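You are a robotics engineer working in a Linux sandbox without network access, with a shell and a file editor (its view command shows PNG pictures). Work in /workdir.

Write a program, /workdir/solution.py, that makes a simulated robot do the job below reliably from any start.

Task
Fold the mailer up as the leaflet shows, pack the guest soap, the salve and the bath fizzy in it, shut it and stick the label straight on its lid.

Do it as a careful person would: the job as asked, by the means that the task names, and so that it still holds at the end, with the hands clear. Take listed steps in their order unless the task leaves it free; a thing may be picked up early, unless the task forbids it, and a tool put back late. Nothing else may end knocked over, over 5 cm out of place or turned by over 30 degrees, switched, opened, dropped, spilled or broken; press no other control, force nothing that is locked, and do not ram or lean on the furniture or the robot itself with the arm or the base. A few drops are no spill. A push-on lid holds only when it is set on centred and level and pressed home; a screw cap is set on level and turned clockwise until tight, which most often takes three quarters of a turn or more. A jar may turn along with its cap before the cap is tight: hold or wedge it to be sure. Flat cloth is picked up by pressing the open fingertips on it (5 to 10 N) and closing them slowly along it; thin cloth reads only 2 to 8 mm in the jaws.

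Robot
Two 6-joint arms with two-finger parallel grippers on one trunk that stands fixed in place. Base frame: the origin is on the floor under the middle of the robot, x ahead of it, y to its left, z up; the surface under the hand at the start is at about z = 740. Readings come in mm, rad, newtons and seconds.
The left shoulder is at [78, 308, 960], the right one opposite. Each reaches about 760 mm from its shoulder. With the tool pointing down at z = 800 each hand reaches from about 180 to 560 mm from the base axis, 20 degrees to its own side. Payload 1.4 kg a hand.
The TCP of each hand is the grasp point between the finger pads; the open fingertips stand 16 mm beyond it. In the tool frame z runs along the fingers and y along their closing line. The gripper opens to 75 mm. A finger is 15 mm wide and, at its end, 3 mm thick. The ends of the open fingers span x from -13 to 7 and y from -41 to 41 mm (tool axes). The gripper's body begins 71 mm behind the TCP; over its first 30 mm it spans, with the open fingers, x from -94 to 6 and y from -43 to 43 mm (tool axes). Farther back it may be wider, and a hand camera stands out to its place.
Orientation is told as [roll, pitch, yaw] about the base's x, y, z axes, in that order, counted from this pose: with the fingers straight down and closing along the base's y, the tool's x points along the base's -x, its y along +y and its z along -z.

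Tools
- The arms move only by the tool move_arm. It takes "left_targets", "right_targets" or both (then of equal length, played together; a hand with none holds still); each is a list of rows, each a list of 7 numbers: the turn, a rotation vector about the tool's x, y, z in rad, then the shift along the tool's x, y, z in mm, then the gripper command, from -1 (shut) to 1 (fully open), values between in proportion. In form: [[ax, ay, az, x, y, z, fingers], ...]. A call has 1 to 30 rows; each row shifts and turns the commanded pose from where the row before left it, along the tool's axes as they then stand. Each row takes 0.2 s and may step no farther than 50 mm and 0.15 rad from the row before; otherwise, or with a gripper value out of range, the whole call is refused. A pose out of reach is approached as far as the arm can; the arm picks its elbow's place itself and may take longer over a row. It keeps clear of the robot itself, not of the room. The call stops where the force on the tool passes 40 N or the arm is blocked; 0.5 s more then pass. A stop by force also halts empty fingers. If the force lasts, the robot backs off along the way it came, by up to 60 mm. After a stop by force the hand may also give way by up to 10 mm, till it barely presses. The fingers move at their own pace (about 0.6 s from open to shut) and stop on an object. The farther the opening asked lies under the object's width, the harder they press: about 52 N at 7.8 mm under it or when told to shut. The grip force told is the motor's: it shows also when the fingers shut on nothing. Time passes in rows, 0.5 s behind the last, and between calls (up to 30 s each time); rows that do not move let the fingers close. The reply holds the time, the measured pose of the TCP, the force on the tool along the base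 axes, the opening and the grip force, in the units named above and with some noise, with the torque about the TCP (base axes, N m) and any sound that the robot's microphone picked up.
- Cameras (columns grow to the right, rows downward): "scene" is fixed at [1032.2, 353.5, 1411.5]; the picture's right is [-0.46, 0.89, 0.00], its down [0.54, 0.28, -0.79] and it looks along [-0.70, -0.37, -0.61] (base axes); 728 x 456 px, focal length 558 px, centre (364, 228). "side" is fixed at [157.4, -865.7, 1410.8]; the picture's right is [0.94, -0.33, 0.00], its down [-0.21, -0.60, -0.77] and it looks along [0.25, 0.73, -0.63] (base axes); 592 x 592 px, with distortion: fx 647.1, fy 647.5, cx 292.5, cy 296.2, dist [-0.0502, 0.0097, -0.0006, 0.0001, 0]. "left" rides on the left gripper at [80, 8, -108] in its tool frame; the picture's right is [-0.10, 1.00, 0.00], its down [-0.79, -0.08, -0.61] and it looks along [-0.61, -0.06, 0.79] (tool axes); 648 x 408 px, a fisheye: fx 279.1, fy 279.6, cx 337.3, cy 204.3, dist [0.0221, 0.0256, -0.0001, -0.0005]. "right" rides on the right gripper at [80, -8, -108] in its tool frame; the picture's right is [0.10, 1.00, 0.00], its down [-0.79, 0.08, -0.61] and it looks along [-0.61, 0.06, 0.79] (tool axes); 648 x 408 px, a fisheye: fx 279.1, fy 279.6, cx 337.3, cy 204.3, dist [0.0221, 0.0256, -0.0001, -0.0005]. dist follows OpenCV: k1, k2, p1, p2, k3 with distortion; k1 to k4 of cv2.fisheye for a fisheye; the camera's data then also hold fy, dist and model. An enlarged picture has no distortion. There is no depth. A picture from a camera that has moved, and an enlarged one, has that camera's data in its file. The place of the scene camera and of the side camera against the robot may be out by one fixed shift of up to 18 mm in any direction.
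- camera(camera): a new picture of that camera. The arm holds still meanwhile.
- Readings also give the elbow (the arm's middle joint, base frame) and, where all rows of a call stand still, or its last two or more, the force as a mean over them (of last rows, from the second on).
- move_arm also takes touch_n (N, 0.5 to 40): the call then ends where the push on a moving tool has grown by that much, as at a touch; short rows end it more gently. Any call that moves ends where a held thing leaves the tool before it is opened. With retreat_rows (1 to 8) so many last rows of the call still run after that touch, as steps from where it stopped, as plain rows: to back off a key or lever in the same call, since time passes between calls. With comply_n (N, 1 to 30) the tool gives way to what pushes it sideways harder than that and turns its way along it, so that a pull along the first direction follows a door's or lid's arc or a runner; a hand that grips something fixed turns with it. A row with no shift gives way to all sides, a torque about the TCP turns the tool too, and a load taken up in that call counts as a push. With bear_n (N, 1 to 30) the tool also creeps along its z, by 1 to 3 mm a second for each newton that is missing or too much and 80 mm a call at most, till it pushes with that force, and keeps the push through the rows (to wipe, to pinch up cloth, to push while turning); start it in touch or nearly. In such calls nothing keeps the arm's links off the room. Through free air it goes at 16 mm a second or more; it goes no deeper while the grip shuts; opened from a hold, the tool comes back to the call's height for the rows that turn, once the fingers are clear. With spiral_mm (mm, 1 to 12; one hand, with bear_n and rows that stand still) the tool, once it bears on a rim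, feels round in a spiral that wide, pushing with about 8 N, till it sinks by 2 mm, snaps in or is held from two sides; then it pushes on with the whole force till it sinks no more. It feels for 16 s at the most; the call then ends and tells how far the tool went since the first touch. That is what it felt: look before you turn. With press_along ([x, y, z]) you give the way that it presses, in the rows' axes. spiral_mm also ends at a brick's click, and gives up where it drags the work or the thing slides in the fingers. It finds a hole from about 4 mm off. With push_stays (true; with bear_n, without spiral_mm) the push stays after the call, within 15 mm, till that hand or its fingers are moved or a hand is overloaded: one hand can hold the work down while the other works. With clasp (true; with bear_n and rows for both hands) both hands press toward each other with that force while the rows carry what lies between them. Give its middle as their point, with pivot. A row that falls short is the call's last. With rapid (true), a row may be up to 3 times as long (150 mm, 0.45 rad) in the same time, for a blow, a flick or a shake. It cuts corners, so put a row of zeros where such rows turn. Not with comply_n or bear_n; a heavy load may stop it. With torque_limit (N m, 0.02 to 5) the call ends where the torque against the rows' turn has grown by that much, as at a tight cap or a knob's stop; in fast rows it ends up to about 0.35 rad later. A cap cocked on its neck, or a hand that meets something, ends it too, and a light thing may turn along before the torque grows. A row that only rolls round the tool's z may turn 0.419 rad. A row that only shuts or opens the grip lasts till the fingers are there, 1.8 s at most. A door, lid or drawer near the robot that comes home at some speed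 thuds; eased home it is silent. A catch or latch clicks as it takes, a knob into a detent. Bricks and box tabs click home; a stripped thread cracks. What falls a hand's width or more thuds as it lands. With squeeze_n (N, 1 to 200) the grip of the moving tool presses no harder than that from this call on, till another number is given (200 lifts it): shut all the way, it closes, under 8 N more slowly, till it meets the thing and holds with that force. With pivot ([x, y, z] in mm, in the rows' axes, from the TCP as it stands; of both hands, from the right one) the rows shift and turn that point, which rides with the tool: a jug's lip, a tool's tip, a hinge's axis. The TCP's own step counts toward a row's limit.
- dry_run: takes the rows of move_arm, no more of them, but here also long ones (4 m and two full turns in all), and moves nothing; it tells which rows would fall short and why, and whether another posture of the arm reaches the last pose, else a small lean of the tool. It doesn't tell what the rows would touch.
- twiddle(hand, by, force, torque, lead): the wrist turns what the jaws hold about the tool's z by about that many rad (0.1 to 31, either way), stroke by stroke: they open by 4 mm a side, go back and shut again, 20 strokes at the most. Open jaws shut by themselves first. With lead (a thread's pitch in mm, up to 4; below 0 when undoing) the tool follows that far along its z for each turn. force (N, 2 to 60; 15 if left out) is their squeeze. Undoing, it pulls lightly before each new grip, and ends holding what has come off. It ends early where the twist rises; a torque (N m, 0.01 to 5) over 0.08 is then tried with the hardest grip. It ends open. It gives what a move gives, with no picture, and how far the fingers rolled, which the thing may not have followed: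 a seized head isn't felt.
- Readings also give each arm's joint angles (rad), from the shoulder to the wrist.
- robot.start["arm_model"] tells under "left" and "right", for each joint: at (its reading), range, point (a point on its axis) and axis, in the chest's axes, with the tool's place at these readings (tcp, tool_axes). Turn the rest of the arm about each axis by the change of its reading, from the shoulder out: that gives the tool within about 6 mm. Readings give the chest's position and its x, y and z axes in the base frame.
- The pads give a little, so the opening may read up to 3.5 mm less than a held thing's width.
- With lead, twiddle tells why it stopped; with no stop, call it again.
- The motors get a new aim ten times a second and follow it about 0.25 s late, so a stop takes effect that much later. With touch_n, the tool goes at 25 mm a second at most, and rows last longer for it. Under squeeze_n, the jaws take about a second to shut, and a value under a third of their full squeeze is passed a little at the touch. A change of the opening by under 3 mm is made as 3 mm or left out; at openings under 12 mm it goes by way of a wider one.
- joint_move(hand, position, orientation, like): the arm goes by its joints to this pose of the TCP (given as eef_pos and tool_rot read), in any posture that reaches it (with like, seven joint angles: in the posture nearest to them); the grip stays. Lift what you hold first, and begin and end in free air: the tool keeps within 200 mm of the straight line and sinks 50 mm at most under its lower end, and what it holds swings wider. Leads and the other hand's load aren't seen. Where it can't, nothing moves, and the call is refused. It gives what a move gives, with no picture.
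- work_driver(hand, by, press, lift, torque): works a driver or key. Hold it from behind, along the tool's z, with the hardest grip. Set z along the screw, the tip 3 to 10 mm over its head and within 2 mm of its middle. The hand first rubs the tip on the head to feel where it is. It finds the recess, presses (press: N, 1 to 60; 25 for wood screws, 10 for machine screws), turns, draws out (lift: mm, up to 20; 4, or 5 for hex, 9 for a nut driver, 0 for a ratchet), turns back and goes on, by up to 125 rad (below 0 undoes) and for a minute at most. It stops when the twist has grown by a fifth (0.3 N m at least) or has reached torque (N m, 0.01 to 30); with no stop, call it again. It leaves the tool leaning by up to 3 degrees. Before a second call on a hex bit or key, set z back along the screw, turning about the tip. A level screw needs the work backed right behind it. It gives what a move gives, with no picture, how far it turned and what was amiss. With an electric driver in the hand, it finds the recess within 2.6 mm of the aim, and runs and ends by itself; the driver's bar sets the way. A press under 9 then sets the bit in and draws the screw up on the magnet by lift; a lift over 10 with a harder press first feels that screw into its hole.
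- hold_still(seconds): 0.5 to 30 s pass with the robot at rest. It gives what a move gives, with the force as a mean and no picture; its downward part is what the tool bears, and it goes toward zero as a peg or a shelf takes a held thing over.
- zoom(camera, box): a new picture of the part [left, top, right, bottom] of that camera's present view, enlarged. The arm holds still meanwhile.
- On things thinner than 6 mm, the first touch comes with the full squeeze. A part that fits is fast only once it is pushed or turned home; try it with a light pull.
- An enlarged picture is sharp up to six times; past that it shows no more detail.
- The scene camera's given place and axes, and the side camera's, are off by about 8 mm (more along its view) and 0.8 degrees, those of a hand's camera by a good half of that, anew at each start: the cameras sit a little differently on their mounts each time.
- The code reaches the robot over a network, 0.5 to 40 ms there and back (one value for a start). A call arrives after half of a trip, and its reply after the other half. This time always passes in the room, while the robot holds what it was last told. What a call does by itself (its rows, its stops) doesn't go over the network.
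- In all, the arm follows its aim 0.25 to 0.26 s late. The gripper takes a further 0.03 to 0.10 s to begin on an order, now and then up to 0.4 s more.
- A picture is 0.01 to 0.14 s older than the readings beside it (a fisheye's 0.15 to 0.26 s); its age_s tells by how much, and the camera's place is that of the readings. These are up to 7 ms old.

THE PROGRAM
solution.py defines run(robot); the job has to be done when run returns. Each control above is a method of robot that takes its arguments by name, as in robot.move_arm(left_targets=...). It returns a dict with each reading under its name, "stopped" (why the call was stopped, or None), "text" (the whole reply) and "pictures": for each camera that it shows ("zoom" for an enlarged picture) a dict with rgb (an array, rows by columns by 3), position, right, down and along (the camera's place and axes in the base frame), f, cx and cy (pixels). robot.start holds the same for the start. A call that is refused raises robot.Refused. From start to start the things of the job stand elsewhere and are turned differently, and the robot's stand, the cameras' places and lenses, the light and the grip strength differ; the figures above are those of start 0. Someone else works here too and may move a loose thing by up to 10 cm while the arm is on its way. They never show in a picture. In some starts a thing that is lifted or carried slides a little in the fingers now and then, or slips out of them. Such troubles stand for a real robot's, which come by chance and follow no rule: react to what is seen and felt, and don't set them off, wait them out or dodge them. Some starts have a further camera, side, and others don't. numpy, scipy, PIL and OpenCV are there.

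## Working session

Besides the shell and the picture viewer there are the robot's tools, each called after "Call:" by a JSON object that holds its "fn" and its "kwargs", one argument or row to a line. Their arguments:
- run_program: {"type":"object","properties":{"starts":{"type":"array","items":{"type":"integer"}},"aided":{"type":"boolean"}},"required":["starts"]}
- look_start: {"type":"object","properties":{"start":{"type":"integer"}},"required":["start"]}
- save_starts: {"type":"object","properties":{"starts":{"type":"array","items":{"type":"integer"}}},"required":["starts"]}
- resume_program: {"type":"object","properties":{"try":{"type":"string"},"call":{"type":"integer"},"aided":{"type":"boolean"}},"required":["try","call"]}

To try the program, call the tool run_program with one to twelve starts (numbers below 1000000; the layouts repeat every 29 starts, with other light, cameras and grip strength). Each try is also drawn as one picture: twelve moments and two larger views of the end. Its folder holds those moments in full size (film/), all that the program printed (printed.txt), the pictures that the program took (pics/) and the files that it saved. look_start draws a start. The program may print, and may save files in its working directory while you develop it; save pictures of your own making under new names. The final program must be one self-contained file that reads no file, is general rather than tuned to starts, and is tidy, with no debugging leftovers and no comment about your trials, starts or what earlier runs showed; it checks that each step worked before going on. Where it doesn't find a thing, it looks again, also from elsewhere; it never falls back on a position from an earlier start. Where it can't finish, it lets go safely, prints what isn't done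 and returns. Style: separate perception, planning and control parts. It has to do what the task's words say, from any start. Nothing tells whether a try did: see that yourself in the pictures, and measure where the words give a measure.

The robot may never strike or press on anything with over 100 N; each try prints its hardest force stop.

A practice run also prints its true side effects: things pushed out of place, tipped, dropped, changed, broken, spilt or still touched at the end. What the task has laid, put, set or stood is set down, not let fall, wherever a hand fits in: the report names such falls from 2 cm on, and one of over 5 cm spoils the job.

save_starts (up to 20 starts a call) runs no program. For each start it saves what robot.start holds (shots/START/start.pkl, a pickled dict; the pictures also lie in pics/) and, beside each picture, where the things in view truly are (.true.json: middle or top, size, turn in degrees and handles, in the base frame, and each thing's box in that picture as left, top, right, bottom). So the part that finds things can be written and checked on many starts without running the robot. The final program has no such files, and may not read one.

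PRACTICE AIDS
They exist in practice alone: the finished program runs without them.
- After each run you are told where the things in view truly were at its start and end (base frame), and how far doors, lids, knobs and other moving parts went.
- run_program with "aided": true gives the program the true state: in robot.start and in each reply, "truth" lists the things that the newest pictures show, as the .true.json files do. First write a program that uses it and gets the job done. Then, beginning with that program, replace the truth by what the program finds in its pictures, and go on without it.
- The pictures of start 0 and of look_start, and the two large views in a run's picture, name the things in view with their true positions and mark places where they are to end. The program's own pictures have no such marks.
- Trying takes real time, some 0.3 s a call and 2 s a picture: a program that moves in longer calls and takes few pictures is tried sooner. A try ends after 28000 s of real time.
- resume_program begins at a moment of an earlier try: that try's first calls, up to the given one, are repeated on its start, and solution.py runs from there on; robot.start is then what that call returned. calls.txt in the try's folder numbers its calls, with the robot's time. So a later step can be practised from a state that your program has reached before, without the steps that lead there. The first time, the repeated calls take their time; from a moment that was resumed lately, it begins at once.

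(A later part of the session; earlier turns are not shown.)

```bash
cd /workdir && cat src/60_job.py
```

```text
# ======================================================================================
# The job
# ======================================================================================

class Job(Worker):
    """The steps of the job."""

    def __init__(self, robot):
        super().__init__(robot)
        self.goods = {}
        self.label = None

    def survey(self):
        """Find the flat blank, and calibrate the arms and the cameras on it."""
        rig = self.rig
        self.rest()
        for _ in attempts("the flat mailer can't be measured"):
            before = {camera: self.look(camera) for camera in rig.lenses}
            self.box, shots = find_blank(before.values()), []
            for hand in HANDS:
                for goal in survey_poses(hand, self.box):
                    self.travel({hand: goal})
                    shots.append((hand, self.look(hand), rig.read(hand)))
                self.rest(hand)
            sightings = [(hand, read, locate_camera(view, self.box)) for hand, view, read in shots]
            sightings = [sighting for sighting in sightings if sighting[2] is not None]
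            if len(sightings) > 0.7 * len(shots) and same_blank(before["scene"], self.look("scene")):
                break
        rays = {hand: fingertip_ray([view for name, view, _ in shots if name == hand], rig.models[hand].mount)
                for hand in HANDS}
        self.box = calibrate(rig.models, sightings, rays, self.box)
        for camera in rig.fixed:
            view = rig.look(camera, apply(self.box, 1.2 * mailer_points({})))
            seen = locate_camera(view, self.box)
            if seen is not None:
                rig.fixed[camera] = self.box @ seen @ inverse(view.pose)
        for hand, view, read in shots:
            view.pose = rig.models[hand].camera_on(rig.models[hand].true_pose(read))
        views = [view for _, view, _ in shots]
        self.room.set_leaflet(find_leaflet(views, self.box))
        self.room.table_edge = find_table_edge(views + [*map(self.look, rig.fixed)], self.box)
        for hand, model in rig.models.items():
            self.room.misread[hand] = model.misread(grip((300, -100 * SIDE[hand], TABLE_Z + 40), 180, (-25, 0)))

    def search(self, hand, find, names):
        """The frames of these things, as a hand's camera sees them from above."""
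        spots = [(x, -SIDE[hand] * y, TABLE_Z) for y in (300, 150) for x in (450, 300, 600)]
        found = find([self.look(camera) for camera in (hand, *self.rig.fixed)])
        for spot in spots:
            likely = [np.mean([frame[:3, 3] for frame in found.values()], 0)] if found else []
            for point in likely + [np.array(spot)]:
                self.travel({hand: viewing_pose(self.room, hand, point, self.obstacles(hand))})
                found = find([self.look(hand)])
                if all(name in found for name in names):
                    return found
        raise Failure("can't find the " + " and the ".join(name for name in names if name not in found))

    def locate_goods(self, names):
        def region(points):
            return self.room.within_bounds(points) & (np.linalg.norm((points - self.box[:3, 3])[..., :2], axis=-1) > 40)

        self.goods = self.search("left", lambda views: find_goods(views, names, region), names)
        self.room.blocks |= {name: (self.goods[name], 0, GOODS[name]) for name in names}

    def explore(self):
        self.locate_goods(GOODS)
        self.label = self.search("right", find_label, ["label"])["label"]
        self.room.furnish(self.label, self.goods)

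    def place_blank(self):
        """Drag the flat blank to where the arms can work on it."""
        goal = plan_place(self.room, self.box, "flat", "walls")
        wanted = min(22, room_for(self.room, "flat", goal).min())
        self.observe()
        for attempt in range(9):
            turn = abs(place_of(inverse(goal) @ self.box)[2])
            if room_for(self.room, "flat", self.box).min() > wanted - 1.5 * attempt and turn < 5 + attempt:
                break
            self.drag(plan_drag(self.room, self.box, step_towards(self.room, self.box, goal)))
            self.observe()
        require(room_for(self.room, "flat", self.box).min() > 0, "the flat mailer can't be brought within reach")
        self.rest()

    def take_flap(self, hold):
        """The flat flap is bent up by friction, till a finger fits under it."""
        lift, lower = lift_flap()
        scoop = scoop_flap() + [holding_flap(*hold, 14), holding_flap(*hold)]
        for _ in attempts("the lid's flap doesn't come up", 5):
            with self.pinned("left", [(x, 172) for x in (30, 50, 70)], lift + scoop, against=(-1, 0)):
                self.do("right", brace_flap())
                self.go("right", lift, 30)
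                self.rig.wait(3)
                self.go("right", lower + scoop)
            if self.holds("right", 4, 3):
                break
            self.let_go("right", FORK, 50, 0)

    def heave(self, start, bent, slack):
        """The back wall is bent up by the lid's flap."""
        stroke = swing_lid(start, bent)
        with self.pinned("left", [(10, -20)], stroke, {"back": bent[0]}):
            self.go("right", stroke)
            self.rig.wait(SETTING_TIME)
            self.go("right", swing_lid(bent, slack, effort=0), 80)
        self.angles |= {"back": slack[0], "right flap": slack[1]}
        self.rest("left")

    def start_back_wall(self):
        """Bend the back wall up and pull the mailer to where there is more room; returns the hold on the flap."""
        goal = self.better_place("walls", "ears")
        flat, bent, slack, _ = plan_heave(self.room, "right", self.box, self.box if goal is None else goal)
        self.take_flap(flat)
        self.heave(flat, bent, slack)
        self.carry("right", goal, 0)
        return slack

    def catch_wall(self, slack, leant):
        """Leant back by its lid, the mailer lifts its front wall into the left hand; returns whether that holds it."""
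        catch = catch_front_wall()
        self.approach("left", catch[0])
        self.go("right", [holding_flap(*leant).but((0, 0, 10))])
        self.angles |= {"pitch": 13, "roll": -2, "back": leant[0] + 13, "right flap": leant[1]}
        self.observe("left", "pitch", "roll", "back")
        self.angles |= {"pitch": 0, "roll": 0, "front": 25, "back": leant[0] + 15, "right flap": 24}
        self.go("left", catch[:3])
        self.go_both({"left": catch[3:] + [anchor_front_wall(62)], "right": [holding_flap(*slack).but((0, 6, 0))]})
        return self.holds("left", 5, 4)

    def set_walls(self):
        """Each hand in turn bends its wall past square, while the other one holds the mailer down."""
        start, bent, slack = plan_second_heave(self.room, "right", self.box)
        self.go("right", 2 * [self.last["right"].but(opening=36)] + regrip_flap(start))
        if not self.holds("right"):
            return False
        self.go("right", swing_lid(start, bent))
        self.rig.wait(SETTING_TIME)
        self.go("right", swing_lid(bent, slack, effort=0), 80)
        self.rig.wait(5 * SETTING_TIME)
        self.go("right", leave_flap(slack), 80)
        self.go("left", [anchor_front_wall(104)])
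        self.rig.wait(SETTING_TIME)
        self.go("left", [anchor_front_wall(62)])
        self.angles |= {"back": 58, "front": 56, "right flap": 6}
        return True

    def raise_walls(self):
        hold, place = self.start_back_wall(), self.box
        for attempt in attempts("the front and back walls don't stay up", 4):
            if attempt:
                hold = (self.angles["back"], 55, hold[2])
                self.do("right", retake_flap(hold, self.angles["right flap"]))
                require(self.holds("right"), "the lid's flap was missed")
                self.carry("right", place, 0)
            _, bent, slack, leant = plan_heave(self.room, "right", place, place, hold[0], hold[2:])
            if slack[0] > hold[0] + 3:
                self.heave(hold, bent, slack)
                hold = slack
            if not (self.catch_wall((hold[0], *slack[1:]), (hold[0] - 25, *leant[1:])) and self.set_walls()):
                self.let_go("right", FORK, 40, 0)
            self.leave_front_wall()
            self.observe("left", "front", "back")
            if min(self.angles["front"], self.angles["back"]) > 42:
                break

    def take_front_wall(self):
        wall = self.angles["front"]
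        around = holding_front(max(wall, 68), opening=36)
        around = around.but(holding_front(wall).pose[:3, 3] - around.pose[:3, 3])
        self.do("left", [around.but((0, -4, 0), back=45), around.but((0, -4, 0)), around.but(opening=0.0)])
        require(self.holds("left"), "the front wall was missed")
        self.go("left", [holding_front(100).but((0, 0, 5))])
        self.carry("left", self.better_place("ears", "right side", "left side"), 0)
        self.go("left", [holding_front(90).but(force=2 * DOWN)])
        self.angles["front"] = 88

    def leave_front_wall(self):
        held = self.last["left"].but(force=np.zeros(3))
        self.go("left", [held] + [held.but((0, -4, 0), back, opening=44) for back in (0, 40)], 80)

    def fold_ears(self, hand, degrees):
        for wall in ("front", "back"):
            self.line_up(hand, fold_ear(wall, self.angles[wall], degrees)[0][0], "back")
            push, leave = fold_ear(wall, self.angles[wall], degrees)
            self.go(hand, push)
            self.rig.wait(SETTING_TIME)
            self.go(hand, leave, 80)
            self.angles[f"{hand} {wall} ear"] = sprung_back(degrees)

    def press_ears(self):
        """The right hand bears down on both right ears, and so holds both walls up."""
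        self.line_up("right", stand_back_wall(52)[0], "back", "lid")
        slack, more = self.angles["back"], 0.0
        for attempt in attempts("the back wall doesn't stand up straight", 4):
            stroke = stand_back_wall(slack, more)
            self.go("right", stroke[:2])
            self.go("right", stroke[2:], 30)
            self.angles["back"] = HELD_BACK_WALL
            self.observe(None, "back")
            if abs(HELD_BACK_WALL - self.angles["back"]) < 1.8 + 0.6 * attempt:
                break
            more += np.clip(0.8 * (HELD_BACK_WALL - self.angles["back"]), -4, 4)
            self.go("right", stroke[:0:-1])

    def fold_right_ears(self):
        self.take_front_wall()
        self.fold_ears("right", OVERFOLD)
        self.press_ears()
        self.leave_front_wall()

    def fold_left_ears(self):
        self.fold_ears("left", 132)
        self.do("left", take_ears())
        require(self.holds("left"), "the left ears were missed")
        self.withdraw("right", (0, 0, 5), (30, 0, 50))
        self.angles |= {"left front ear": 90, "left back ear": 90}

    def raise_side(self, hand):
        """The holding hand tips the box, so that this hand can take the wing's end and bend the wing up."""
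        holder, scoop = OTHER[hand], scoop_wing()
        self.check_walls(hand, scoop[0])
        level = self.last[holder]
        self.go(holder, placed(turn_about((98, 0, 0), (0, 1, 0), 9), [level]))
        self.go(hand, scoop[1:3])
        self.go_both({hand: scoop[3:], holder: [level]})
        require(self.holds(hand), f"the {hand} wing was missed")
        for attempt in attempts(f"the {hand} wing doesn't get past the lid's flap"):
            with contextlib.suppress(Blocked):
                self.go(hand, raise_wing(12 * attempt))
            if self.held_off(hand, RIGHTWARD) < 9:
                break
            self.go(hand, raise_wing(12 * attempt)[4::-1])
        self.rig.wait(SETTING_TIME)
        self.go(hand, leave_wing(), 80)
        self.angles |= {f"{hand} outer": 53, f"{hand} top": 6, f"{hand} inner": 8}

    def check_walls(self, hand, step):
        self.line_up(hand, step, "back")
        require(self.angles["back"] > 72 and self.rig.gap(OTHER[hand]) > 1, "the front and back walls aren't held up")
        self.angles["back"] = 87

    def roll_side(self, hand, stroke):
        self.check_walls(hand, stroke[0])
        self.go(hand, stroke)
        for attempt in attempts(f"the {hand} inner wall doesn't roll in"):
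            for step in squeeze_wing(4 * attempt):
                with contextlib.suppress(Blocked):
                    self.go(hand, [step], 20)
            if self.holds(hand, DOUBLE_WALL - 1.3 + attempt, 2 + attempt):
                break
        self.angles |= {f"{hand} {part}": 90 for part in ("outer", "top", "inner", "front ear", "back ear")}

    def seat_side(self, hand):
        """The fingers slide down the double wall, so that friction pushes its tabs into their slots."""
        with contextlib.suppress(Blocked):
            for squeeze, newtons in ((12, 0), (12, 10), (12, 20), (19, 28), (19, 36)):
                if not self.rig.clicked:
                    self.go(hand, [holding_side(newtons)], 20, squeeze_n=squeeze)

    def stays_up(self, hand):
        """Let go of a double wall, and see whether its tabs keep it up."""
        self.let_go(hand)
        self.approach(hand, pressing_side(0)[0])
        folded = dict(self.angles)
        self.angles |= {f"{hand} outer": 51, f"{hand} top": 45, f"{hand} inner": 64}
        self.observe(None, f"{hand} outer")
        if self.angles[f"{hand} outer"] < 62:
            return False
        self.angles = folded
        return True

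    def latch_side(self, hand):
        self.do(hand, pressing_side(0)[:2])
        with contextlib.suppress(Blocked):
            self.go(hand, pressing_side(33)[2:], 20)
            self.rig.wait(3)
        self.withdraw(hand, (0, 0, 5), (0, 0, 40))

    def fold_side(self, hand):
        """Bend a wing up and roll it in till its tabs click."""
        self.raise_side(hand)
        self.rig.clicked = False
        self.roll_side(hand, roll_wing())
        self.seat_side(hand)
        for attempt in attempts(f"the {hand} wall's tabs don't click home", 7):
            if self.rig.clicked:
                break
            if not self.stays_up(hand):
                self.roll_side(hand, roll_wing_again())
            elif attempt % 2:
                self.hold_side(hand)
            else:
                self.latch_side(hand)
                continue
            self.seat_side(hand)

    def hold_side(self, hand):
        self.do(hand, take_side())
        require(self.holds(hand, DOUBLE_WALL, 3), f"the box's {hand} side was missed")

    def fold_right_side(self):
        self.carry("left", self.better_place("right side", "left side"))
        self.fold_side("right")
        self.let_go("right")
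        self.hold_side("right")
        self.let_go("left")

    def fold_left_side(self):
        self.carry("right", self.better_place("left side", "packing"))
        self.fold_side("left")
        self.let_go("left")
        self.let_go("right", 30)
        self.rest()

    def move_box(self, *stages):
        goal = self.better_place(*stages)
        if goal is not None:
            self.hold_side("right")
            self.carry("right", goal)
            self.let_go("right", 30)
            self.rest("right")
            self.observe()

    def feel_floor(self, tip, floor):
        """The open left hand sinks till it bears on a floor; returns by how much it was higher than thought."""
        rig = self.rig
        with contextlib.suppress(Blocked):
            rig.move({"left": [(pose((0, 0, up)) @ tip, 70) for up in (35, 4)]}, 60)
            for depth in range(0, 29, 4):
                before = rig.tip("left")[2, 3]
                rig.move({"left": [(pose((0, 0, -depth)) @ tip, 70)] * 2})
                if depth and before - rig.tip("left")[2, 3] < 1.8 or rig.force("left")[2] > 28:
                    break
        return np.clip(floor - 1 - finger_edges(rig.tip("left"), 70)[:, 2].min(), -5, 18)

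    def pick(self, name, pitches):
        """Take a good from where it lies; returns the pitch with which to set it down, or None."""
        rig, expected = self.rig, self.goods[name]
        tip, pitch = plan_pick(self.room, "left", name, self.goods, pitches, self.obstacles("left"))
        hold = inverse(expected) @ tip
        self.travel({"left": pose((0, 0, 55)) @ tip}, 70)
        view = self.look("left")
        seen = fit_thing([view], name, expected)
        if seen is None or separation(seen, expected)[0] > 20:
            return None
        error = (0, 0, self.feel_floor(seen @ hold, expected[2, 3]))
        rig.models["left"].correct(rig.read("left"), error)
        view.pose = pose(error) @ view.pose
        surer = fit_thing([view], name, seen)
        tip = (seen if surer is None else surer) @ hold
        rig.move({"left": [(tip, 70)] * 3}, 60)
        rig.move({"left": [(tip, 0.0)]}, squeeze_n=10)
        rig.move({"left": [(pose((0, 0, up)) @ tip, 0.0) for up in (0, 0, 85)]}, 80)
        if self.holds("left", GOOD_WIDTH, 5):
            return pitch
        if self.has_load():
            with contextlib.suppress(Blocked):
                rig.move({"left": [(pose((0, 0, 4)) @ tip, 0.0)]}, 40)
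            self.let_go("left", 70)
        return None

    def has_load(self):
        """Whether a good is in the left hand at all, if only askew."""
        return self.holds("left", GOOD_WIDTH, 30)

    def set_down(self, x, pitch):
        """Carry the held good to its berth; returns whether it got there."""
        low = setting_down(x, pitch)
        self.travel({"left": self.path("left", [low.but((0, 0, 80))])[0][0]}, speed=120)
        self.observe("left")
        if not self.has_load():
            return False
        self.go("left", [low.but((0, 0, up)) for up in (70, 0)])
        arrived = self.has_load()
        self.go("left", [low.but((0, 0, up), opening=58) for up in (0, 0, 0, 85)], 70)
        return arrived

    def pack_good(self, name, x, pitches):
        for _ in attempts(f"the {name} isn't packed", 5):
            pitch = self.pick(name, reachable_pitches(self.room, "left", self.box, x, pitches))
            with self.room.loaded("left", [(0, 0, -4, 1.3 * GOODS[name][0])]):
                if pitch is not None and self.set_down(x, pitch):
                    break
            self.locate_goods(list(self.goods))
        del self.goods[name], self.room.blocks[name]

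    def pack(self):
        self.move_box("packing", "lid")
        for name, (x, pitches) in zip(GOODS, BERTHS):
            self.pack_good(name, x, pitches)
        self.rest("left")

    def fold_flap(self, hand):
        """The other hand clamps the lid while this one folds a flap; it ends pinching the flap."""
        self.observe(None, "lid")
        self.do(OTHER[hand], with_lid(self.angles["lid"], clamp_tuck()) + clamp_tuck()[-1:])
        require(self.holds(OTHER[hand]), "the tuck was missed")
        self.angles["lid"] = 0
        for attempt in attempts(f"the {hand} flap doesn't stay folded"):
            push, leave = fold_ear("lid", 89, 158 + 4 * attempt)
            self.do(hand, push)
            self.rig.wait(SETTING_TIME)
            self.go(hand, leave, 80)
            self.angles[f"{hand} flap"] = 95
            self.observe(hand, f"{hand} flap")
            if self.angles[f"{hand} flap"] > 89 - attempt:
                break
        self.pinch_flap(hand, 91)

    def pinch_flap(self, hand, angle):
        self.do(hand, with_lid(self.angles.get("lid", 0), square_flap(angle)))
        require(self.holds(hand), f"the {hand} flap was missed")
        self.angles[f"{hand} flap"] = angle

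    def release_flap(self, hand):
        apart = self.last[hand].but(opening=20)
        self.go(hand, [apart, apart, apart.but(back=55)], 120)
        self.rest(hand)

    def fold_flaps(self):
        self.move_box("lid")
        self.fold_flap("right")
        self.go("left", [clamp_tuck()[index] for index in (1, 1, 0)], 100)
        self.rest("left")
        self.release_flap("right")
        self.fold_flap("left")

    def fold_tuck(self):
        self.go("right", [self.last["right"].but(opening=14, force=np.zeros(3)), holding_tuck(0, 0, 35, opening=14)]
                + 2 * [holding_tuck(0, 0, 35)])
        require(self.holds("right"), "the tuck was missed")
        self.go("right", [holding_tuck(0, tuck, 35) for tuck in np.linspace(0, 80, 5)])
        self.rig.wait(3)
        slack = holding_tuck(0, 44, 35)
        self.go("right", [slack, slack.but(opening=36), slack.but(back=55, opening=36)])
        self.angles["tuck"] = 44

    def start_lid(self):
        """Roll the tuck in and start the flaps into the box; returns by how much they have to be reset for that."""
        roll, swing = with_lid(self.angles.get("lid", 0), roll_tuck()), lower_lid()[:3]
        self.do("right", roll)
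        if self.held_off("right", -DOWN) > 8:
            self.go("right", roll[::-1])
            self.release_flap("left")
            return -3
        self.release_flap("left")
        self.go("right", swing)
        self.angles |= {"lid": 42, "tuck": 142}
        self.observe(None, "lid", "pitch")
        if self.angles.pop("pitch") < -6 or self.angles["lid"] < 30:
            self.go("right", swing[::-1])
            self.let_go("right", 70, 60, 20)
            self.rest("right")
            return 3
        return 0

    def shut_lid(self):
        for _ in attempts("the flaps are in the lid's way"):
            reset = self.start_lid()
            if not reset:
                break
            self.angles |= {"lid": 0, "tuck": 75}
            self.observe(None, "lid", "tuck")
            self.pinch_flap("right", self.angles["right flap"] + reset)
            self.release_flap("right")
            self.pinch_flap("left", self.angles["left flap"] + reset)
        self.go("right", lower_lid()[3:])
        self.rig.wait(3)
        self.withdraw("right", (0, 0, 10), (0, 0, 110))
        self.angles |= {"lid": 90, "tuck": 115}

    def press_lid_home(self):
        self.observe(None, "lid")
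        for _ in attempts("the lid doesn't stay shut"):
            require(self.angles["lid"] > 55, "the tuck has sprung out of the box")
            self.go("right", press_lid(self.angles["lid"]))
            self.rig.wait(3)
            self.withdraw("right", (0, 0, 10), (0, 0, 110))
            self.angles["lid"] = 90
            self.observe(None, "lid")
            if self.angles["lid"] > 75:
                break
        self.rest("right")

    def face_label_hand(self):
        """Turn the shut box till the right hand can lay the label straight on it; returns the holds for that."""
        for _ in attempts("the lid is out of reach for the label", 5):
            space, *holds = plan_label(self.room, self.label, self.box)
            turned = {hand: plan_label(self.room, self.label, moved(self.box, 0, 10, 15 * SIDE[hand]))[0] for hand in HANDS}
            hand = max(turned, key=turned.get)
            if space > min(16, turned[hand] - 2):
                return holds
            self.do(hand, nudge())
            self.rest(hand)
            self.observe()

    def peel_label(self):
        """Take the label off its feeder by its free end; returns the hold with which to lay it."""
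        for _ in attempts("the label's feeder doesn't stay in its place"):
            self.label = self.search("right", find_label, ["label"])["label"]
            self.room.set_feeder(self.label)
            take, lay = self.face_label_hand()
            self.approach("right", placed(inverse(self.box) @ self.label, take_label(take))[0])
            seen = sight_thing(self.look("right"), "label", self.label)
            if seen is not None and separation(seen, self.label)[0] < 15:
                self.go("right", placed(inverse(self.box) @ seen, take_label(take)))
                return lay

    def fetch_label(self):
        """Bring the label over the lid and see how it hangs in the fingers; returns the stroke that lays it."""
        for _ in attempts("the label doesn't come off its feeder"):
            hold = self.peel_label()
            with self.room.loaded("right", label_balls(hold)):
                self.line_up("right", placed(LABEL_SPOT, lay_label(hold))[0])
            self.travel({"left": facing_pose(self.room, self.rig.tip("right") @ hanging_label(hold), self.obstacles("left"))})
            self.observe("left")
            hanging = self.rig.tip("right") @ hanging_label(hold)
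            seen = fit_thing([self.look("left")], "loose label", hanging)
            if seen is not None:
                return placed(label_aim(inverse(seen) @ hanging), lay_label(hold))
            self.rest("left")

    def stick_label(self):
        stroke = self.fetch_label()
        self.go("right", stroke[:2])
        self.go("right", stroke[2:], 30)
        self.approach("left", dab(30)[0].but((0, 0, 30)))
        self.go("left", dab(30)[:2])
        self.go("right", leave_label(stroke[-1]), 20)
        self.withdraw("right", (20, 0, 30))
        self.rest("right")
        self.go("left", dab(30)[2:] + dab(13) + dab(-9) + dab(-31))
        self.withdraw("left", (0, 0, 40))
        self.rest("left")

    def check_label(self):
        spot = apply(self.box, LABEL_SPOT[:3, 3])
        self.travel({"right": viewing_pose(self.room, "right", spot, self.obstacles("right"), 170)})
        self.observe("right")
        seen = fit_thing([self.look("right")], "loose label", self.box @ LABEL_SPOT)
        self.rest("right")
        require(seen is not None and (np.abs(place_of(inverse(self.box @ LABEL_SPOT) @ seen)) < (20, 10, 6)).all(),
                "the label isn't straight on the lid")


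STEPS = {
    "fold the mailer up": (Job.survey, Job.explore, Job.place_blank, Job.raise_walls, Job.fold_right_ears,
                           Job.fold_left_ears, Job.fold_right_side, Job.fold_left_side),
    "pack the goods": (Job.pack,),
    "shut the lid": (Job.fold_flaps, Job.fold_tuck, Job.shut_lid, Job.press_lid_home),
    "stick the label on": (Job.stick_label, Job.check_label),
}


def run(robot):
    job, undone = Job(robot), list(STEPS)
    try:
        for part, steps in STEPS.items():
            for step in steps:
                step(job)
            undone.remove(part)
        print("Done.")
    except (Failure, robot.Refused) as trouble:
        print(f"Stopped because {trouble}. Not done: {', '.join(undone)}.")
        job.stand_clear()
```

```bash
cd /workdir && cat src/55_worker.py src/48_places.py
```

```text
def attempts(trouble, count=3):
    """The tries for a step; it has failed unless the loop over them is left early."""
    yield from range(count)
    raise Failure(trouble)


def require(condition, trouble):
    if not condition:
        raise Failure(trouble)


class Worker:
    """Plays strokes on the mailer, and keeps track of where it lies and how far it is folded."""

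    def __init__(self, robot):
        self.rig = Rig(robot)
        self.room = Room()
        self.box = on_table(0, 0, 0)
        self.angles = {}
        self.last = {}

    def look(self, camera):
        self.rig.wait()
        return self.rig.look(camera)

    def mailer_views(self):
        self.rig.wait()
        points = apply(self.box, 1.25 * mailer_points(self.angles))
        return {camera: self.rig.look(camera, None if camera in HANDS else points) for camera in self.rig.lenses}

    def observe(self, hand=None, *creases):
        """Measure where the mailer lies, where this hand is beside it, and how these creases stand."""
        for attempt in attempts("the mailer doesn't look as it should", 4):
            fit = MailerFit(self.mailer_views(), self.box, self.angles, creases)
            fit.cover(wide=attempt > 0)
            fit.sharpen()
            box, angles = fit.state(fit.x)
            nearby = separation(box, self.box)[0] < 35
            self.rebase(box)
            if nearby and fit.fits():
                break
        self.angles |= {name: angles[name] for name in creases}
        if hand:
            self.rig.models[hand].correct(self.rig.read(hand), fit.hand_error(hand, self.rig.tip(hand)))

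    def rebase(self, box):
        """The box is found to be here; what the hands were last told stays the same in the room."""
        change = inverse(box) @ self.box
        for hand, step in self.last.items():
            self.last[hand] = for_hand(hand, placed(change, for_hand(hand, [step])))[0]
        self.box = box

    def obstacles(self, hand):
        other = OTHER[hand]
        return np.vstack([self.room.in_the_way(other, self.rig.tip(other), self.rig.gap(other)),
                          mailer_balls(self.box, self.angles)])

    def travel(self, goals, opening=0.0, speed=230, **options):
        """Take hands through free air to these poses; one that is held up sets out anew, with a wider berth."""
        for attempt in attempts("an arm's way is blocked"):
            routes = {hand: self.room.route(hand, self.rig.aim(hand), goal, max(opening, self.rig.gap(hand)),
                                            self.obstacles(hand), 1 + 2 * attempt) for hand, goal in goals.items()}
            paths = {hand: [(tip, self.rig.opening[hand] if 2 * index + 1 < len(route) else opening)
                            for index, tip in enumerate(route)] for hand, route in routes.items()}
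            with contextlib.suppress(Blocked):
                return self.rig.move(paths, speed, **options)

    def rest(self, *hands):
        self.travel({hand: rest_pose(hand) for hand in hands or HANDS})

    def path(self, hand, stroke):
        return [(pushing(hand, self.box @ step.pose, self.box[:3, :3] @ step.force), step.opening)
                for step in for_hand(hand, stroke)]

    def here(self, hand):
        """The waypoint at which a hand has come to rest."""
        step = Waypoint((0, 0, 0), 0, opening=self.rig.opening[hand])
        return for_hand(hand, [step.but(pose=inverse(self.box) @ self.rig.tip(hand))])[0]

    def go_both(self, strokes, speed=50, **options):
        self.last.update({hand: stroke[-1] for hand, stroke in strokes.items()})
        self.rig.move({hand: self.path(hand, stroke) for hand, stroke in strokes.items()}, speed, **options)

    def go(self, hand, stroke, speed=50, **options):
        self.go_both({hand: stroke}, speed, **options)

    def approach(self, hand, step):
        self.travel({hand: self.path(hand, [step])[0][0]}, step.opening, squeeze_n=200)

    def line_up(self, hand, step, *creases):
        """Travel to a waypoint and look at the mailer from there, till it is found where it was expected."""
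        for _ in attempts("the mailer doesn't stay in its place"):
            self.approach(hand, step)
            expected = self.box
            self.observe(hand, *creases)
            if np.dot(separation(expected, self.box), (1, 150)) < 20:
                break

    def do(self, hand, stroke, speed=50, **options):
        self.line_up(hand, stroke[0])
        self.go(hand, stroke, speed, **options)

    def held_off(self, hand, direction):
        """By how much (mm) something keeps a hand from its last waypoint, in this direction."""
        self.rig.wait()
        return (self.here(hand).pose - self.last[hand].pose)[:3, 3] @ direction

    def withdraw(self, hand, *shifts):
        self.go(hand, [self.last[hand].but(shift, force=np.zeros(3)) for shift in shifts], 120)

    def let_go(self, hand, opening=45, back=0, up=75):
        apart = self.here(hand).but((0, 0, 4), opening=opening)
        self.go(hand, [apart] * 3 + [apart.but((0, 0, up), back)], 100)

    def stand_clear(self):
        """Both hands open and rise, as far as they can."""
        for hand in HANDS:
            with contextlib.suppress(Failure, self.rig.robot.Refused):
                self.let_go(hand, 60)

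    def holds(self, hand, thickness=CARD, tolerance=2.0):
        self.rig.wait()
        return abs(self.rig.gap(hand) - thickness) < tolerance

    @contextlib.contextmanager
    def pinned(self, hand, spots, stroke, *folds, against=(0, 0)):
        """This hand holds the mailer down, out of the way of the other's stroke and of these folds."""
        other = OTHER[hand]
        obstacles = np.vstack([mailer_balls(self.box, self.angles | fold) for fold in ({}, *folds)]
                              + [self.room.in_the_way(other, self.box @ step.pose, step.opening)
                                 for step in for_hand(other, stroke)])
        pin = plan_pin(self.room, hand, self.box, spots, obstacles[obstacles[:, 2] > TABLE_Z + 5], against)
        self.approach(hand, pin[0])
        self.go(hand, pin, 80)
        yield
        self.withdraw(hand, (0, 0, 6), (0, 0, 70))

    def drag(self, strokes):
        """Both hands slide the mailer over the table."""
        self.travel({hand: self.path(hand, stroke)[0][0] for hand, stroke in strokes.items()})
        self.go_both({hand: stroke[1:2] for hand, stroke in strokes.items()}, 100)
        with contextlib.suppress(Blocked):
            self.go_both({hand: stroke[2:-2] for hand, stroke in strokes.items()}, 30)
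        self.lift_off()

    def lift_off(self):
        """The hands stop pulling before they stop pressing, or they would flick the card away."""
        self.rig.wait()
        spots = {hand: self.here(hand) for hand in HANDS}
        self.go_both({hand: [spot.but(force=newtons * DOWN) for newtons in (8, 8, 5, 2, 0)] + [spot.but((0, 0, 6))]
                      for hand, spot in spots.items()}, 20)
        self.go_both({hand: [spot.but((0, 0, 80))] for hand, spot in spots.items()}, 120)

    def better_place(self, *stages):
        """Where the mailer has more room for the first of these stages; None if it does well where it is."""
        present = room_for(self.room, stages[0], self.box).min()
        if present < 20:
            goal = plan_place(self.room, self.box, *stages)
            if room_for(self.room, stages[0], goal).min() > present + 3:
                return goal
        return None

    def carry(self, hand, goal, lift=5):
        """The hand that holds the mailer takes it to this place, if one is given."""
        if goal is not None:
            held = self.last[hand]
            lifted = held.but((0, 0, lift), force=np.zeros(3))
            self.go(hand, [lifted])
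            self.box = goal
            self.go(hand, [lifted, held])


def make_stages():
    """For each stage of the work: the mailer's shape, how much table it needs before its middle, and key waypoints."""
    def ends(*strokes):
        return [step for stroke in strokes for step in stroke[:2] + stroke[:1:-2]]

    walls = {"front": 87, "back": 87} | {f"{hand} {wall} ear": 90 for hand in HANDS for wall in ("front", "back")}
    sides = [walls | {f"{hand} {part}": 90 for hand in hands for part in ("outer", "top", "inner")}
             for hands in (["right"], HANDS)]
    wing = scoop_wing() + ends(raise_wing(), leave_wing(), roll_wing(), pressing_side(0))
    flap = ends(*fold_ear("lid", 89, 160), clamp_tuck(), square_flap(91))
    return {
        "flat": ({}, 46, {"left": pin_down((30, 172), -45, (24, -24)),
                          "right": ends(brace_flap(), scoop_flap(), swing_lid((0, 55, 6), (82, 36, 6)))}),
        "walls": ({"back": 32}, 75, {"left": catch_front_wall() + [anchor_front_wall(104)],
                                     "right": [holding_flap(47, 33, 8), holding_flap(22, 60, 8)]
                                     + ends(swing_lid((56, 32, 50), (108, -7, 50)), leave_flap((84, 0, 50)))}),
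        "ears": ({"front": 87, "back": 50}, 75,
                 {"left": ends(*fold_ear("front", 87, 115), *fold_ear("back", 87, 115), take_ears()),
                  "right": ends(*fold_ear("front", 87, 142), *fold_ear("back", 52, 142), stand_back_wall(52))}),
        "right side": (walls, 65, {"left": take_ears(), "right": wing}),
        "left side": (sides[0], 65, {"left": wing, "right": [holding_side()]}),
        "packing": (sides[1], 65, {"left": [setting_down(*spot).but((0, 0, up)) for up in (0, 80)
                                            for spot in ((0, 33), (52, 10), (-52, 24))] + pressing_side(0),
                                   "right": [holding_side()]}),
        "lid": (sides[1], 75, {"left": flap,
                               "right": flap + [holding_tuck(0, 80, 35)] + ends(roll_tuck()) + lower_lid()[2:6]}),
    }


STAGES = make_stages()


def room_for(room, stage, box):
    """The room (mm) that the mailer and the arms have at each key moment of a stage."""
    angles, footing, strokes = STAGES[stage]
    mailer = mailer_balls(box, angles)
    spaces = [1.5 * room.clearance(mailer[:, :3]).min(), 2 * (box[0, 3] - room.table_edge - footing) + 20]
    for hand, stroke in strokes.items():
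        for step in for_hand(hand, stroke):
            spaces.append(room.margin(hand, box @ step.pose, step.opening))
            if stage == "packing":   # the wrist has to get down past the upright lid
                spaces.append(14 + 2 * gap_between(arm_balls(hand, joint_angles(hand, box @ step.pose)), mailer))
    return np.array(spaces)


def plan_place(room, box, stage, *later):
    """The place near the present one that suits a stage of the work, and if it can, later ones."""
    def want(stage, place):
        return np.linalg.norm(np.maximum(26 - room_for(room, stage, on_table(*place)), 0), 4)

    def cost(place, later=later):
        return (want(stage, place) ** 2 + sum(min(want(name, place), 30) for name in later) + (place[2] + 90) ** 2 / 10
                + np.linalg.norm(place - place_of(box)) / 6 + np.linalg.norm(place[:2] - (360, -40)) / 10)

    start = min((np.array([x, y, -90]) for x in range(260, 501, 40) for y in range(-200, 51, 25)),
                key=lambda place: cost(place, ()))
    simplex = np.vstack([start, start + np.diag([20, 20, 4])])
    return on_table(*minimize(cost, start, method="Nelder-Mead",
                              options={"initial_simplex": simplex, "xatol": 2, "fatol": 2, "maxfev": 90}).x)


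def step_towards(room, box, goal):
    """Where one drag can take the flat blank on its way to a goal, without pushing anything."""
    def merit(change):
        gap = min(room.clearance(apply(on_table(*start + share * change), points)).min() for share in (0.5, 1))
        return 10 * min(gap, 12) - np.linalg.norm((change - way) * (1, 1, 3))

    start, points = place_of(box), mailer_points({})
    way = place_of(goal) - start
    way *= min(1, 75 / (np.hypot(*way[:2]) + 1.3 * abs(way[2])))
    return on_table(*start + climb(merit, way, (8, 8, 3), 1))
```

```bash
cd /workdir && ./lg.sh 110 126 fold_left_ears
```

```text
===== fold_left_ears call 206
#212   observe fold_ears left 366,-59,-88 moved 0,0,0 back=86(86)  
#213 fold_ears L(-74,-28,30) F(-6,-3,3) g0.0 | lfe=142 
#214 held L(-74,-28,30) F(-5,-3,2) g0.0 R(72,-1,51) F(1,1,12) g23.8 
#215 fold_ears L(-165,-33,130) F(-1,-3,-3) g0.0 
#221   observe fold_ears left 366,-59,-88 moved 0,0,0 back=86(86)  
#222 fold_ears L(-73,27,34) F(-4,-3,4) g0.0 | lbe=130 lfe=83 | off 0,-2,1
#223 held L(-73,27,34) F(-4,-3,4) g0.0 R(71,-1,51) F(1,1,13) g23.8 | off 0,-2,1
#224 fold_ears L(-170,16,129) F(1,0,-3) g0.0 | off 0,-2,1
#230   observe fold_left_ears left 364,-59,-87 moved 0,-2,1   
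#231 fold_left_ears L(-95,2,6) F(-4,-4,2) g2.2 | lfe=90 lbe=90 
#233 fold_left_ears R(100,2,103) F(0,3,-3) g24.5 | rbe=79 rfe=90 
===== fold_right_side call 234
    plan_place right side 364,-59,-87 (-12) -> 487,-13,-88 (26) 2.4s
#235 carry L(-96,2,8) F(-1,0,-4) g2.2 
#236 carry L(-96,2,6) F(-1,-2,2) g2.2 | off -1,2,1
#242   observe check_walls right 488,-13,-88 moved 0,1,0 back=86(86)  
#243 raise_side L(-96,2,6) F(3,6,0) g2.2 | lo=8 | off -1,0,-1 z15 tilt8
#244 raise_side R(189,0,21) F(-2,-10,3) g40.0 | ro=-5 | off -1,0,-1 z14 tilt8
#245 raise_side R(182,-10,47) F(2,5,1) g2.2 L(-93,1,6) F(-2,-5,2) g2.2 | ri=23 lo=1 rt=18 ro=12 | off 3,-3,-2 z2 tilt1
#247 raise_side R(93,-12,104) F(7,-3,-1) g2.2 | ri=8 rt=7 rf=85 ro=85 rbe=89 | off 2,-3,-3 z3 tilt1
    held_off 3.7
#249 held L(-94,2,7) F(-3,-5,4) g2.2 R(92,-11,104) F(7,-2,-1) g2.2 | off 1,-3,-3 z3 tilt2
#250 raise_side R(152,-22,117) F(-2,4,1) g20.2 | rf=49 | off 1,-1,-2 z2 tilt1
#256   observe check_walls right 487,-15,-89 moved 2,-1,-1 back=86(86)  trim -3,0,0
   !![257] stopped in row 23 (right hand): the force on the tool passed its limit at 51 N (the readings are from after the stop); 
FAILED fold_right_side an arm was held up (stopped in row 23 (right hand): the force on the tool passed its limit at 51 N (the readings are from after
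#257 at L(-110,2,6) F(-3,0,1) g2.5 R(94,-10,58) F(6,-7,13) g36.0 | lfe=93 rt=12 lbe=93 ri=-8 ro=91 rfe=105 rbe=99 rf=89 | off -19,5,2
```

```bash
cd /workdir && cat exp/dev.py | head -150; ls runs/110_start126 runs/110_start126/film
```

```text
import pickle, base64, zlib, io, sys, time, traceback
np.set_printoptions(suppress=True, linewidth=170, precision=1)
SHORT={'front wall':'front','back wall':'back','lid':'lid'}
def tname(n):
    n=n.replace('mailer ','')
    return SHORT.get(n,n.replace('wall top','top').replace(' wall','').replace('lid wing','flap').replace('lid ','').replace('tuck flap','tuck'))
def abbr(n): return ''.join(w[0] for w in n.split()) if ' ' in n else n
def say(*a):
    with open('log.txt','a') as f: f.write(" ".join(str(x) for x in a).replace("np.float64","")+'\n')
def fmt(v,d=0): return ','.join(f'{x:.{d}f}' for x in v)
class Counter:
    def __init__(s,robot,n=0): s._r=robot; s.n=n; s.start=robot.start; s.Refused=robot.Refused; s.truth=robot.start.get('truth',[])
    def __getattr__(s,k):
        f=getattr(s._r,k)
        def g(**kw):
            if s.n>1300: raise RuntimeError('too many calls')
            try: r=f(**kw)
            except s.Refused as e: say('   !! refused',k,e); raise
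            s.n+=1
            if 'truth' in r: s.truth=r['truth']
            extra=[l for l in r['text'].split('\n') if not l.startswith(('left_','right_','clock','chest','left joints','right joints','taken','stops so far','hardest press')) and 'times;' not in l]
            if extra and k in('move_arm','hold_still','joint_move'): say('   !![%d]'%s.n,' | '.join(extra)[:200])
            return r
        return g
def tangles(job): return {tname(t['name']):t['now'] for t in job.rig.robot.truth if 'now' in t}
def tbox(job):
    for t in job.rig.robot.truth:
        if t['name']=='mailer': return np.array([*t['centre'],t['yaw'],t['tilt']])
def where():
    f=sys._getframe(2); out=[]
    while f and len(out)<2:
        if f.f_code.co_name in Job.__dict__ or f.f_code.co_name in('carry','pinned','let_go'): out.append(f.f_code.co_name)
        f=f.f_back
    return out[0] if out else ''
def status(job,tag,hands=HANDS):
    r=job.rig; b=tbox(job); G=job.__dict__.get('gauge'); A=tangles(job); old=job.__dict__.setdefault('told',{})
    ch={k:v for k,v in A.items() if abs(v-old.get(k,0))>1.5}; old.update(ch)
    say(f'#{r.robot.n} t{r.readings["clock"]:.0f} {tag}',*[f"{h[0].upper()}({fmt(apply(inverse(job.box),r.tip(h)[:3,3]))}) F({fmt(r.force(h)@job.box[:3,:3])}) g{r.gap(h)}" for h in hands],'|',' '.join(f'{abbr(k)}={v:.0f}' for k,v in ch.items()),
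        '' if b is None or G is None else f'| off {fmt(place_of(inverse(job.box)@G@on_table(b[0],b[1],b[3])))} z{b[2]-741:.0f} tilt{b[4]:.0f}')
NP=[0]
def peek(job,tag,at=(0,20,60),rad=190,cams=None):
    ims=[]
    for c in cams or job.rig.fixed:
        v=_look(job.rig,c,None if c in HANDS else apply(job.box,np.array(at)+rad*np.r_[np.eye(3),-np.eye(3)]*[1,1,.6]))
        ims.append(cv2.resize(v.rgb,(int(v.size[0]*400/v.size[1]),400),interpolation=cv2.INTER_AREA))
    NP[0]+=1; cv2.imwrite(f'p{NP[0]:02d}_{tag}.png',np.clip(np.hstack(ims)[:,:,::-1],0,255).astype(np.uint8))
class Pk(pickle.Pickler):
    def persistent_id(s,o): return o.__name__ if isinstance(o,type) and globals().get(o.__name__) is o else None
class Up(pickle.Unpickler):
    def persistent_load(s,n): return globals()[n]
def checkpoint(job,name):
    job.rig.wait(); r=job.rig; rb=r.robot; r.robot=None
    for v in r.lenses.values(): v.rgb=None; v.__dict__.pop('colours',None)
    f=io.BytesIO(); Pk(f).dump(job); r.robot=rb
    pickle.dump(dict(n=rb.n,blob=f.getvalue(),name=name),open(f'ck_{name}.pkl','wb')); say('=====',name,'call',rb.n)
JOB=[None]
def begin(robot):
    if not STATE: job,name=Job(Counter(robot)),'survey'
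    else:
        st=pickle.loads(zlib.decompress(base64.b64decode(STATE))); name=st['name']
        job=Up(io.BytesIO(st['blob'])).load(); job.rig.robot=Counter(robot,st['n'])
    JOB[0]=job; job.next=name; return job
def est(job,h):
    rig=job.rig; q=joint_angles(h,rig.read(h)); t,P,D=arm_chain(q); tau=(joint_angles(h,rig.command[h])-q)*JOINT_STIFFNESS
    W=1/(np.radians([.2,.25,.2,.35,.25,.4])*JOINT_STIFFNESS)
    return ((np.linalg.lstsq(np.cross(D,t[:3,3]-P)/1000*W[:,None],tau*W,rcond=None)[0]*(1,SIDE[h],1))@job.box[:3,:3]).round()
_look=Rig.look; OBS=[0,None]
def look(rig,c,points=None):
    v=_look(rig,c,points); job=JOB[0]; d=dict(v.__dict__); d['rgb']=None
    d.update(cam=c,tag=where(),obs=OBS[1],n=rig.robot.n,gain=rig.gains[c],truth=rig.robot.truth,tips={h:(rig.tip(h),rig.gap(h)) for h in HANDS},box=job.box,angles=dict(job.angles),gauge=job.__dict__.get('gauge'))
    d['rgb']=cv2.imencode('.jpg',np.clip(np.round(v.rgb/rig.gains[c]),0,255).astype(np.uint8),[cv2.IMWRITE_JPEG_QUALITY,96,cv2.IMWRITE_JPEG_SAMPLING_FACTOR,cv2.IMWRITE_JPEG_SAMPLING_FACTOR_444])[1]
    with open('views.pkl','ab') as f: pickle.dump(d,f)
    v.truth=rig.robot.truth; return v
Rig.look=look
_go=Worker.go_both
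def go_both(job,strokes,speed=50,**o):
    r=_go(job,strokes,speed,**o); status(job,where(),list(strokes)); return r
Worker.go_both=go_both
_wait=Rig.wait
def wait(rig,seconds=0.5):
    _wait(rig,seconds)
    if seconds>2: status(JOB[0],'held')
Rig.wait=wait
def true_state(job,views):
    T={t['name']:t for v in views for t in v.truth}; m=T.get('mailer')
    if m is None: return None,{}
    P={tname(n):t for n,t in T.items() if 'now' in t}; A={n:t['now'] for n,t in P.items()}|{'pitch':m['tilt']}; B=on_table(*m['centre'][:2],m['yaw'])
    for w in('front','back'):
        ears=[n for n in P if n.endswith(w+' ear') or w=='back' and 'flap' in n]
        if w not in P and ears:
            def err(a):
                fr=panel_frames(job.angles|A|{w:a}); return sum(np.linalg.norm(apply(B@fr[n],[*(PANELS[n].outline.min(0)+PANELS[n].outline.max(0))/2,1.5])-P[n]['centre'])**2 for n in ears)
            A[w]=float(min(np.arange(0,140),key=err))
    return job.gauge@B,A
_observe=Worker.observe; _views=Worker.mailer_views; SEEN=[None]
def mailer_views(job,*a): SEEN[0]=_views(job,*a); return SEEN[0]
Worker.mailer_views=mailer_views
def observe(job,hand=None,*names):
    OBS[1]=(job.rig.robot.n,hand,names); was=job.box; t=time.process_time(); tip=job.rig.tip(hand or 'left')
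    _observe(job,hand,*names)
    OBS[1]=None; B,A=true_state(job,SEEN[0].values()) if 'gauge' in job.__dict__ else (None,{})
    e=np.zeros(3) if B is None else place_of(inverse(B)@job.box); dt=(job.rig.tip(hand or 'left')-tip)[:3,3]@job.box[:3,:3]
    say(f'#{job.rig.robot.n}   observe',where(),hand,fmt(place_of(job.box)),'moved',fmt(place_of(inverse(was)@job.box)),' '.join(f'{abbr(n)}={job.angles.get(n,0):.0f}'+(f'({A[n]:.0f})' if n in A else '') for n in names),
        'ERR '+fmt(e,1) if abs(e).max()>2.2 else '','trim '+fmt(dt) if abs(dt).max()>2.5 else '',f'{time.process_time()-t:.1f}s')
Worker.observe=observe
def spy(name,show):
    f=globals()[name]
    def g(*a,**k):
        t=time.process_time(); r=f(*a,**k); say('   ',name,show(r,*a),f'{time.process_time()-t:.1f}s'); return r
    globals()[name]=g
spy('plan_place',lambda r,room,box,stage,*l:f'{stage} {fmt(place_of(box))} ({room_for(room,stage,box).min():.0f}) -> {fmt(place_of(r))} ({room_for(room,stage,r).min():.0f})')
spy('plan_heave',lambda r,*a:[fmt(x) for x in r]); spy('plan_second_heave',lambda r,*a:r); spy('plan_label',lambda r,*a:r); spy('calibrate',lambda r,m,s,*a:(len(s),fmt(place_of(r))))
spy('find_goods',lambda r,*a:{k:fmt(place_of(v)) for k,v in r.items()}); spy('find_label',lambda r,*a:{k:fmt(place_of(v)) for k,v in r.items()}); spy('find_leaflet',lambda r,*a:fmt(place_of(r)))
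_held=Worker.held_off
def held_off(job,hand,d): r=_held(job,hand,d); say('    held_off',round(r,1)); return r
Worker.held_off=held_off
_fit=fit_thing
def fit_thing(views,name,guess,*a):
    r=_fit(views,name,guess,*a)
    if sys._getframe(1).f_code.co_name in Job.__dict__: say('    fit',name,None if r is None else fmt([*place_of(inverse(guess)@r),(inverse(guess)@r)[2,3]],1))
    return r
def steps(job,until=None):
    names=[s.__name__ for p in STEPS.values() for s in p]
    try:
        for n in names[names.index(job.next):]:
            if n!=job.next: checkpoint(job,n)
            if n==until: break
            getattr(job,n)()
            if n=='survey' and tbox(job) is not None: b=tbox(job); job.gauge=job.box@inverse(on_table(b[0],b[1],b[3]))
        else: checkpoint(job,'end')
        say('FINISHED')
    except Failure as e: say('FAILED',n,e); status(job,'at'); peek(job,'fail',cams=list(job.rig.lenses))
    except Exception: say('FAILED',n,traceback.format_exc())
def close(job,tag,cam,at,rad=15):
    v=_look(job.rig,cam,np.array(at)+rad*np.r_[np.eye(3),-np.eye(3)]); NP[0]+=1; cv2.imwrite(f'p{NP[0]:02d}_{tag}.png',np.clip(v.rgb[:,:,::-1],0,255).astype(np.uint8))
_feel=Job.feel_floor
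def feel_floor(job,*a): r=_feel(job,*a); say('    floor',round(r,1)); return r
Job.feel_floor=feel_floor
spy('sight_thing',lambda r,v,n,g:None if r is None else fmt((inverse(g)@r)[:3,3],1)); spy('find_table_edge',lambda r,*a:round(r))
_route=Room.route
def route(room,hand,start,goal,opening,obstacles,care=1):
    t=time.process_time(); R=_route(room,hand,start,goal,opening,obstacles,care); t=time.process_time()-t
    B=[arm_balls(hand,joint_angles(hand,p),opening,load=room.loads[hand]) for p in [start]+R]; c=[min(room.free(hand,b),gap_between(b,obstacles)) for b in B]
    if min(c)<min(c[0]-4,c[-1]-4,16): say('    route',where(),hand,len(R),fmt([c[0],min(c),c[-1]]),f'{t:.1f}s')
    return R
Room.route=route
runs/110_start126:
calls.txt
ck_explore.pkl
ck_fold_left_ears.pkl
ck_fold_right_ears.pkl
ck_fold_right_side.pkl
ck_place_blank.pkl
ck_raise_walls.pkl
film
film.png
log.txt
p01_fail.png
pics
printed.txt
solution.py
views.pkl

runs/110_start126/film:
00_0s.png
01_24s.png
02_51s.png
03_70s.png
04_86s.png
05_103s.png
06_138s.png
07_180s.png
08_223s.png
09_278s.png
10_355s.png
11_426s.png
```

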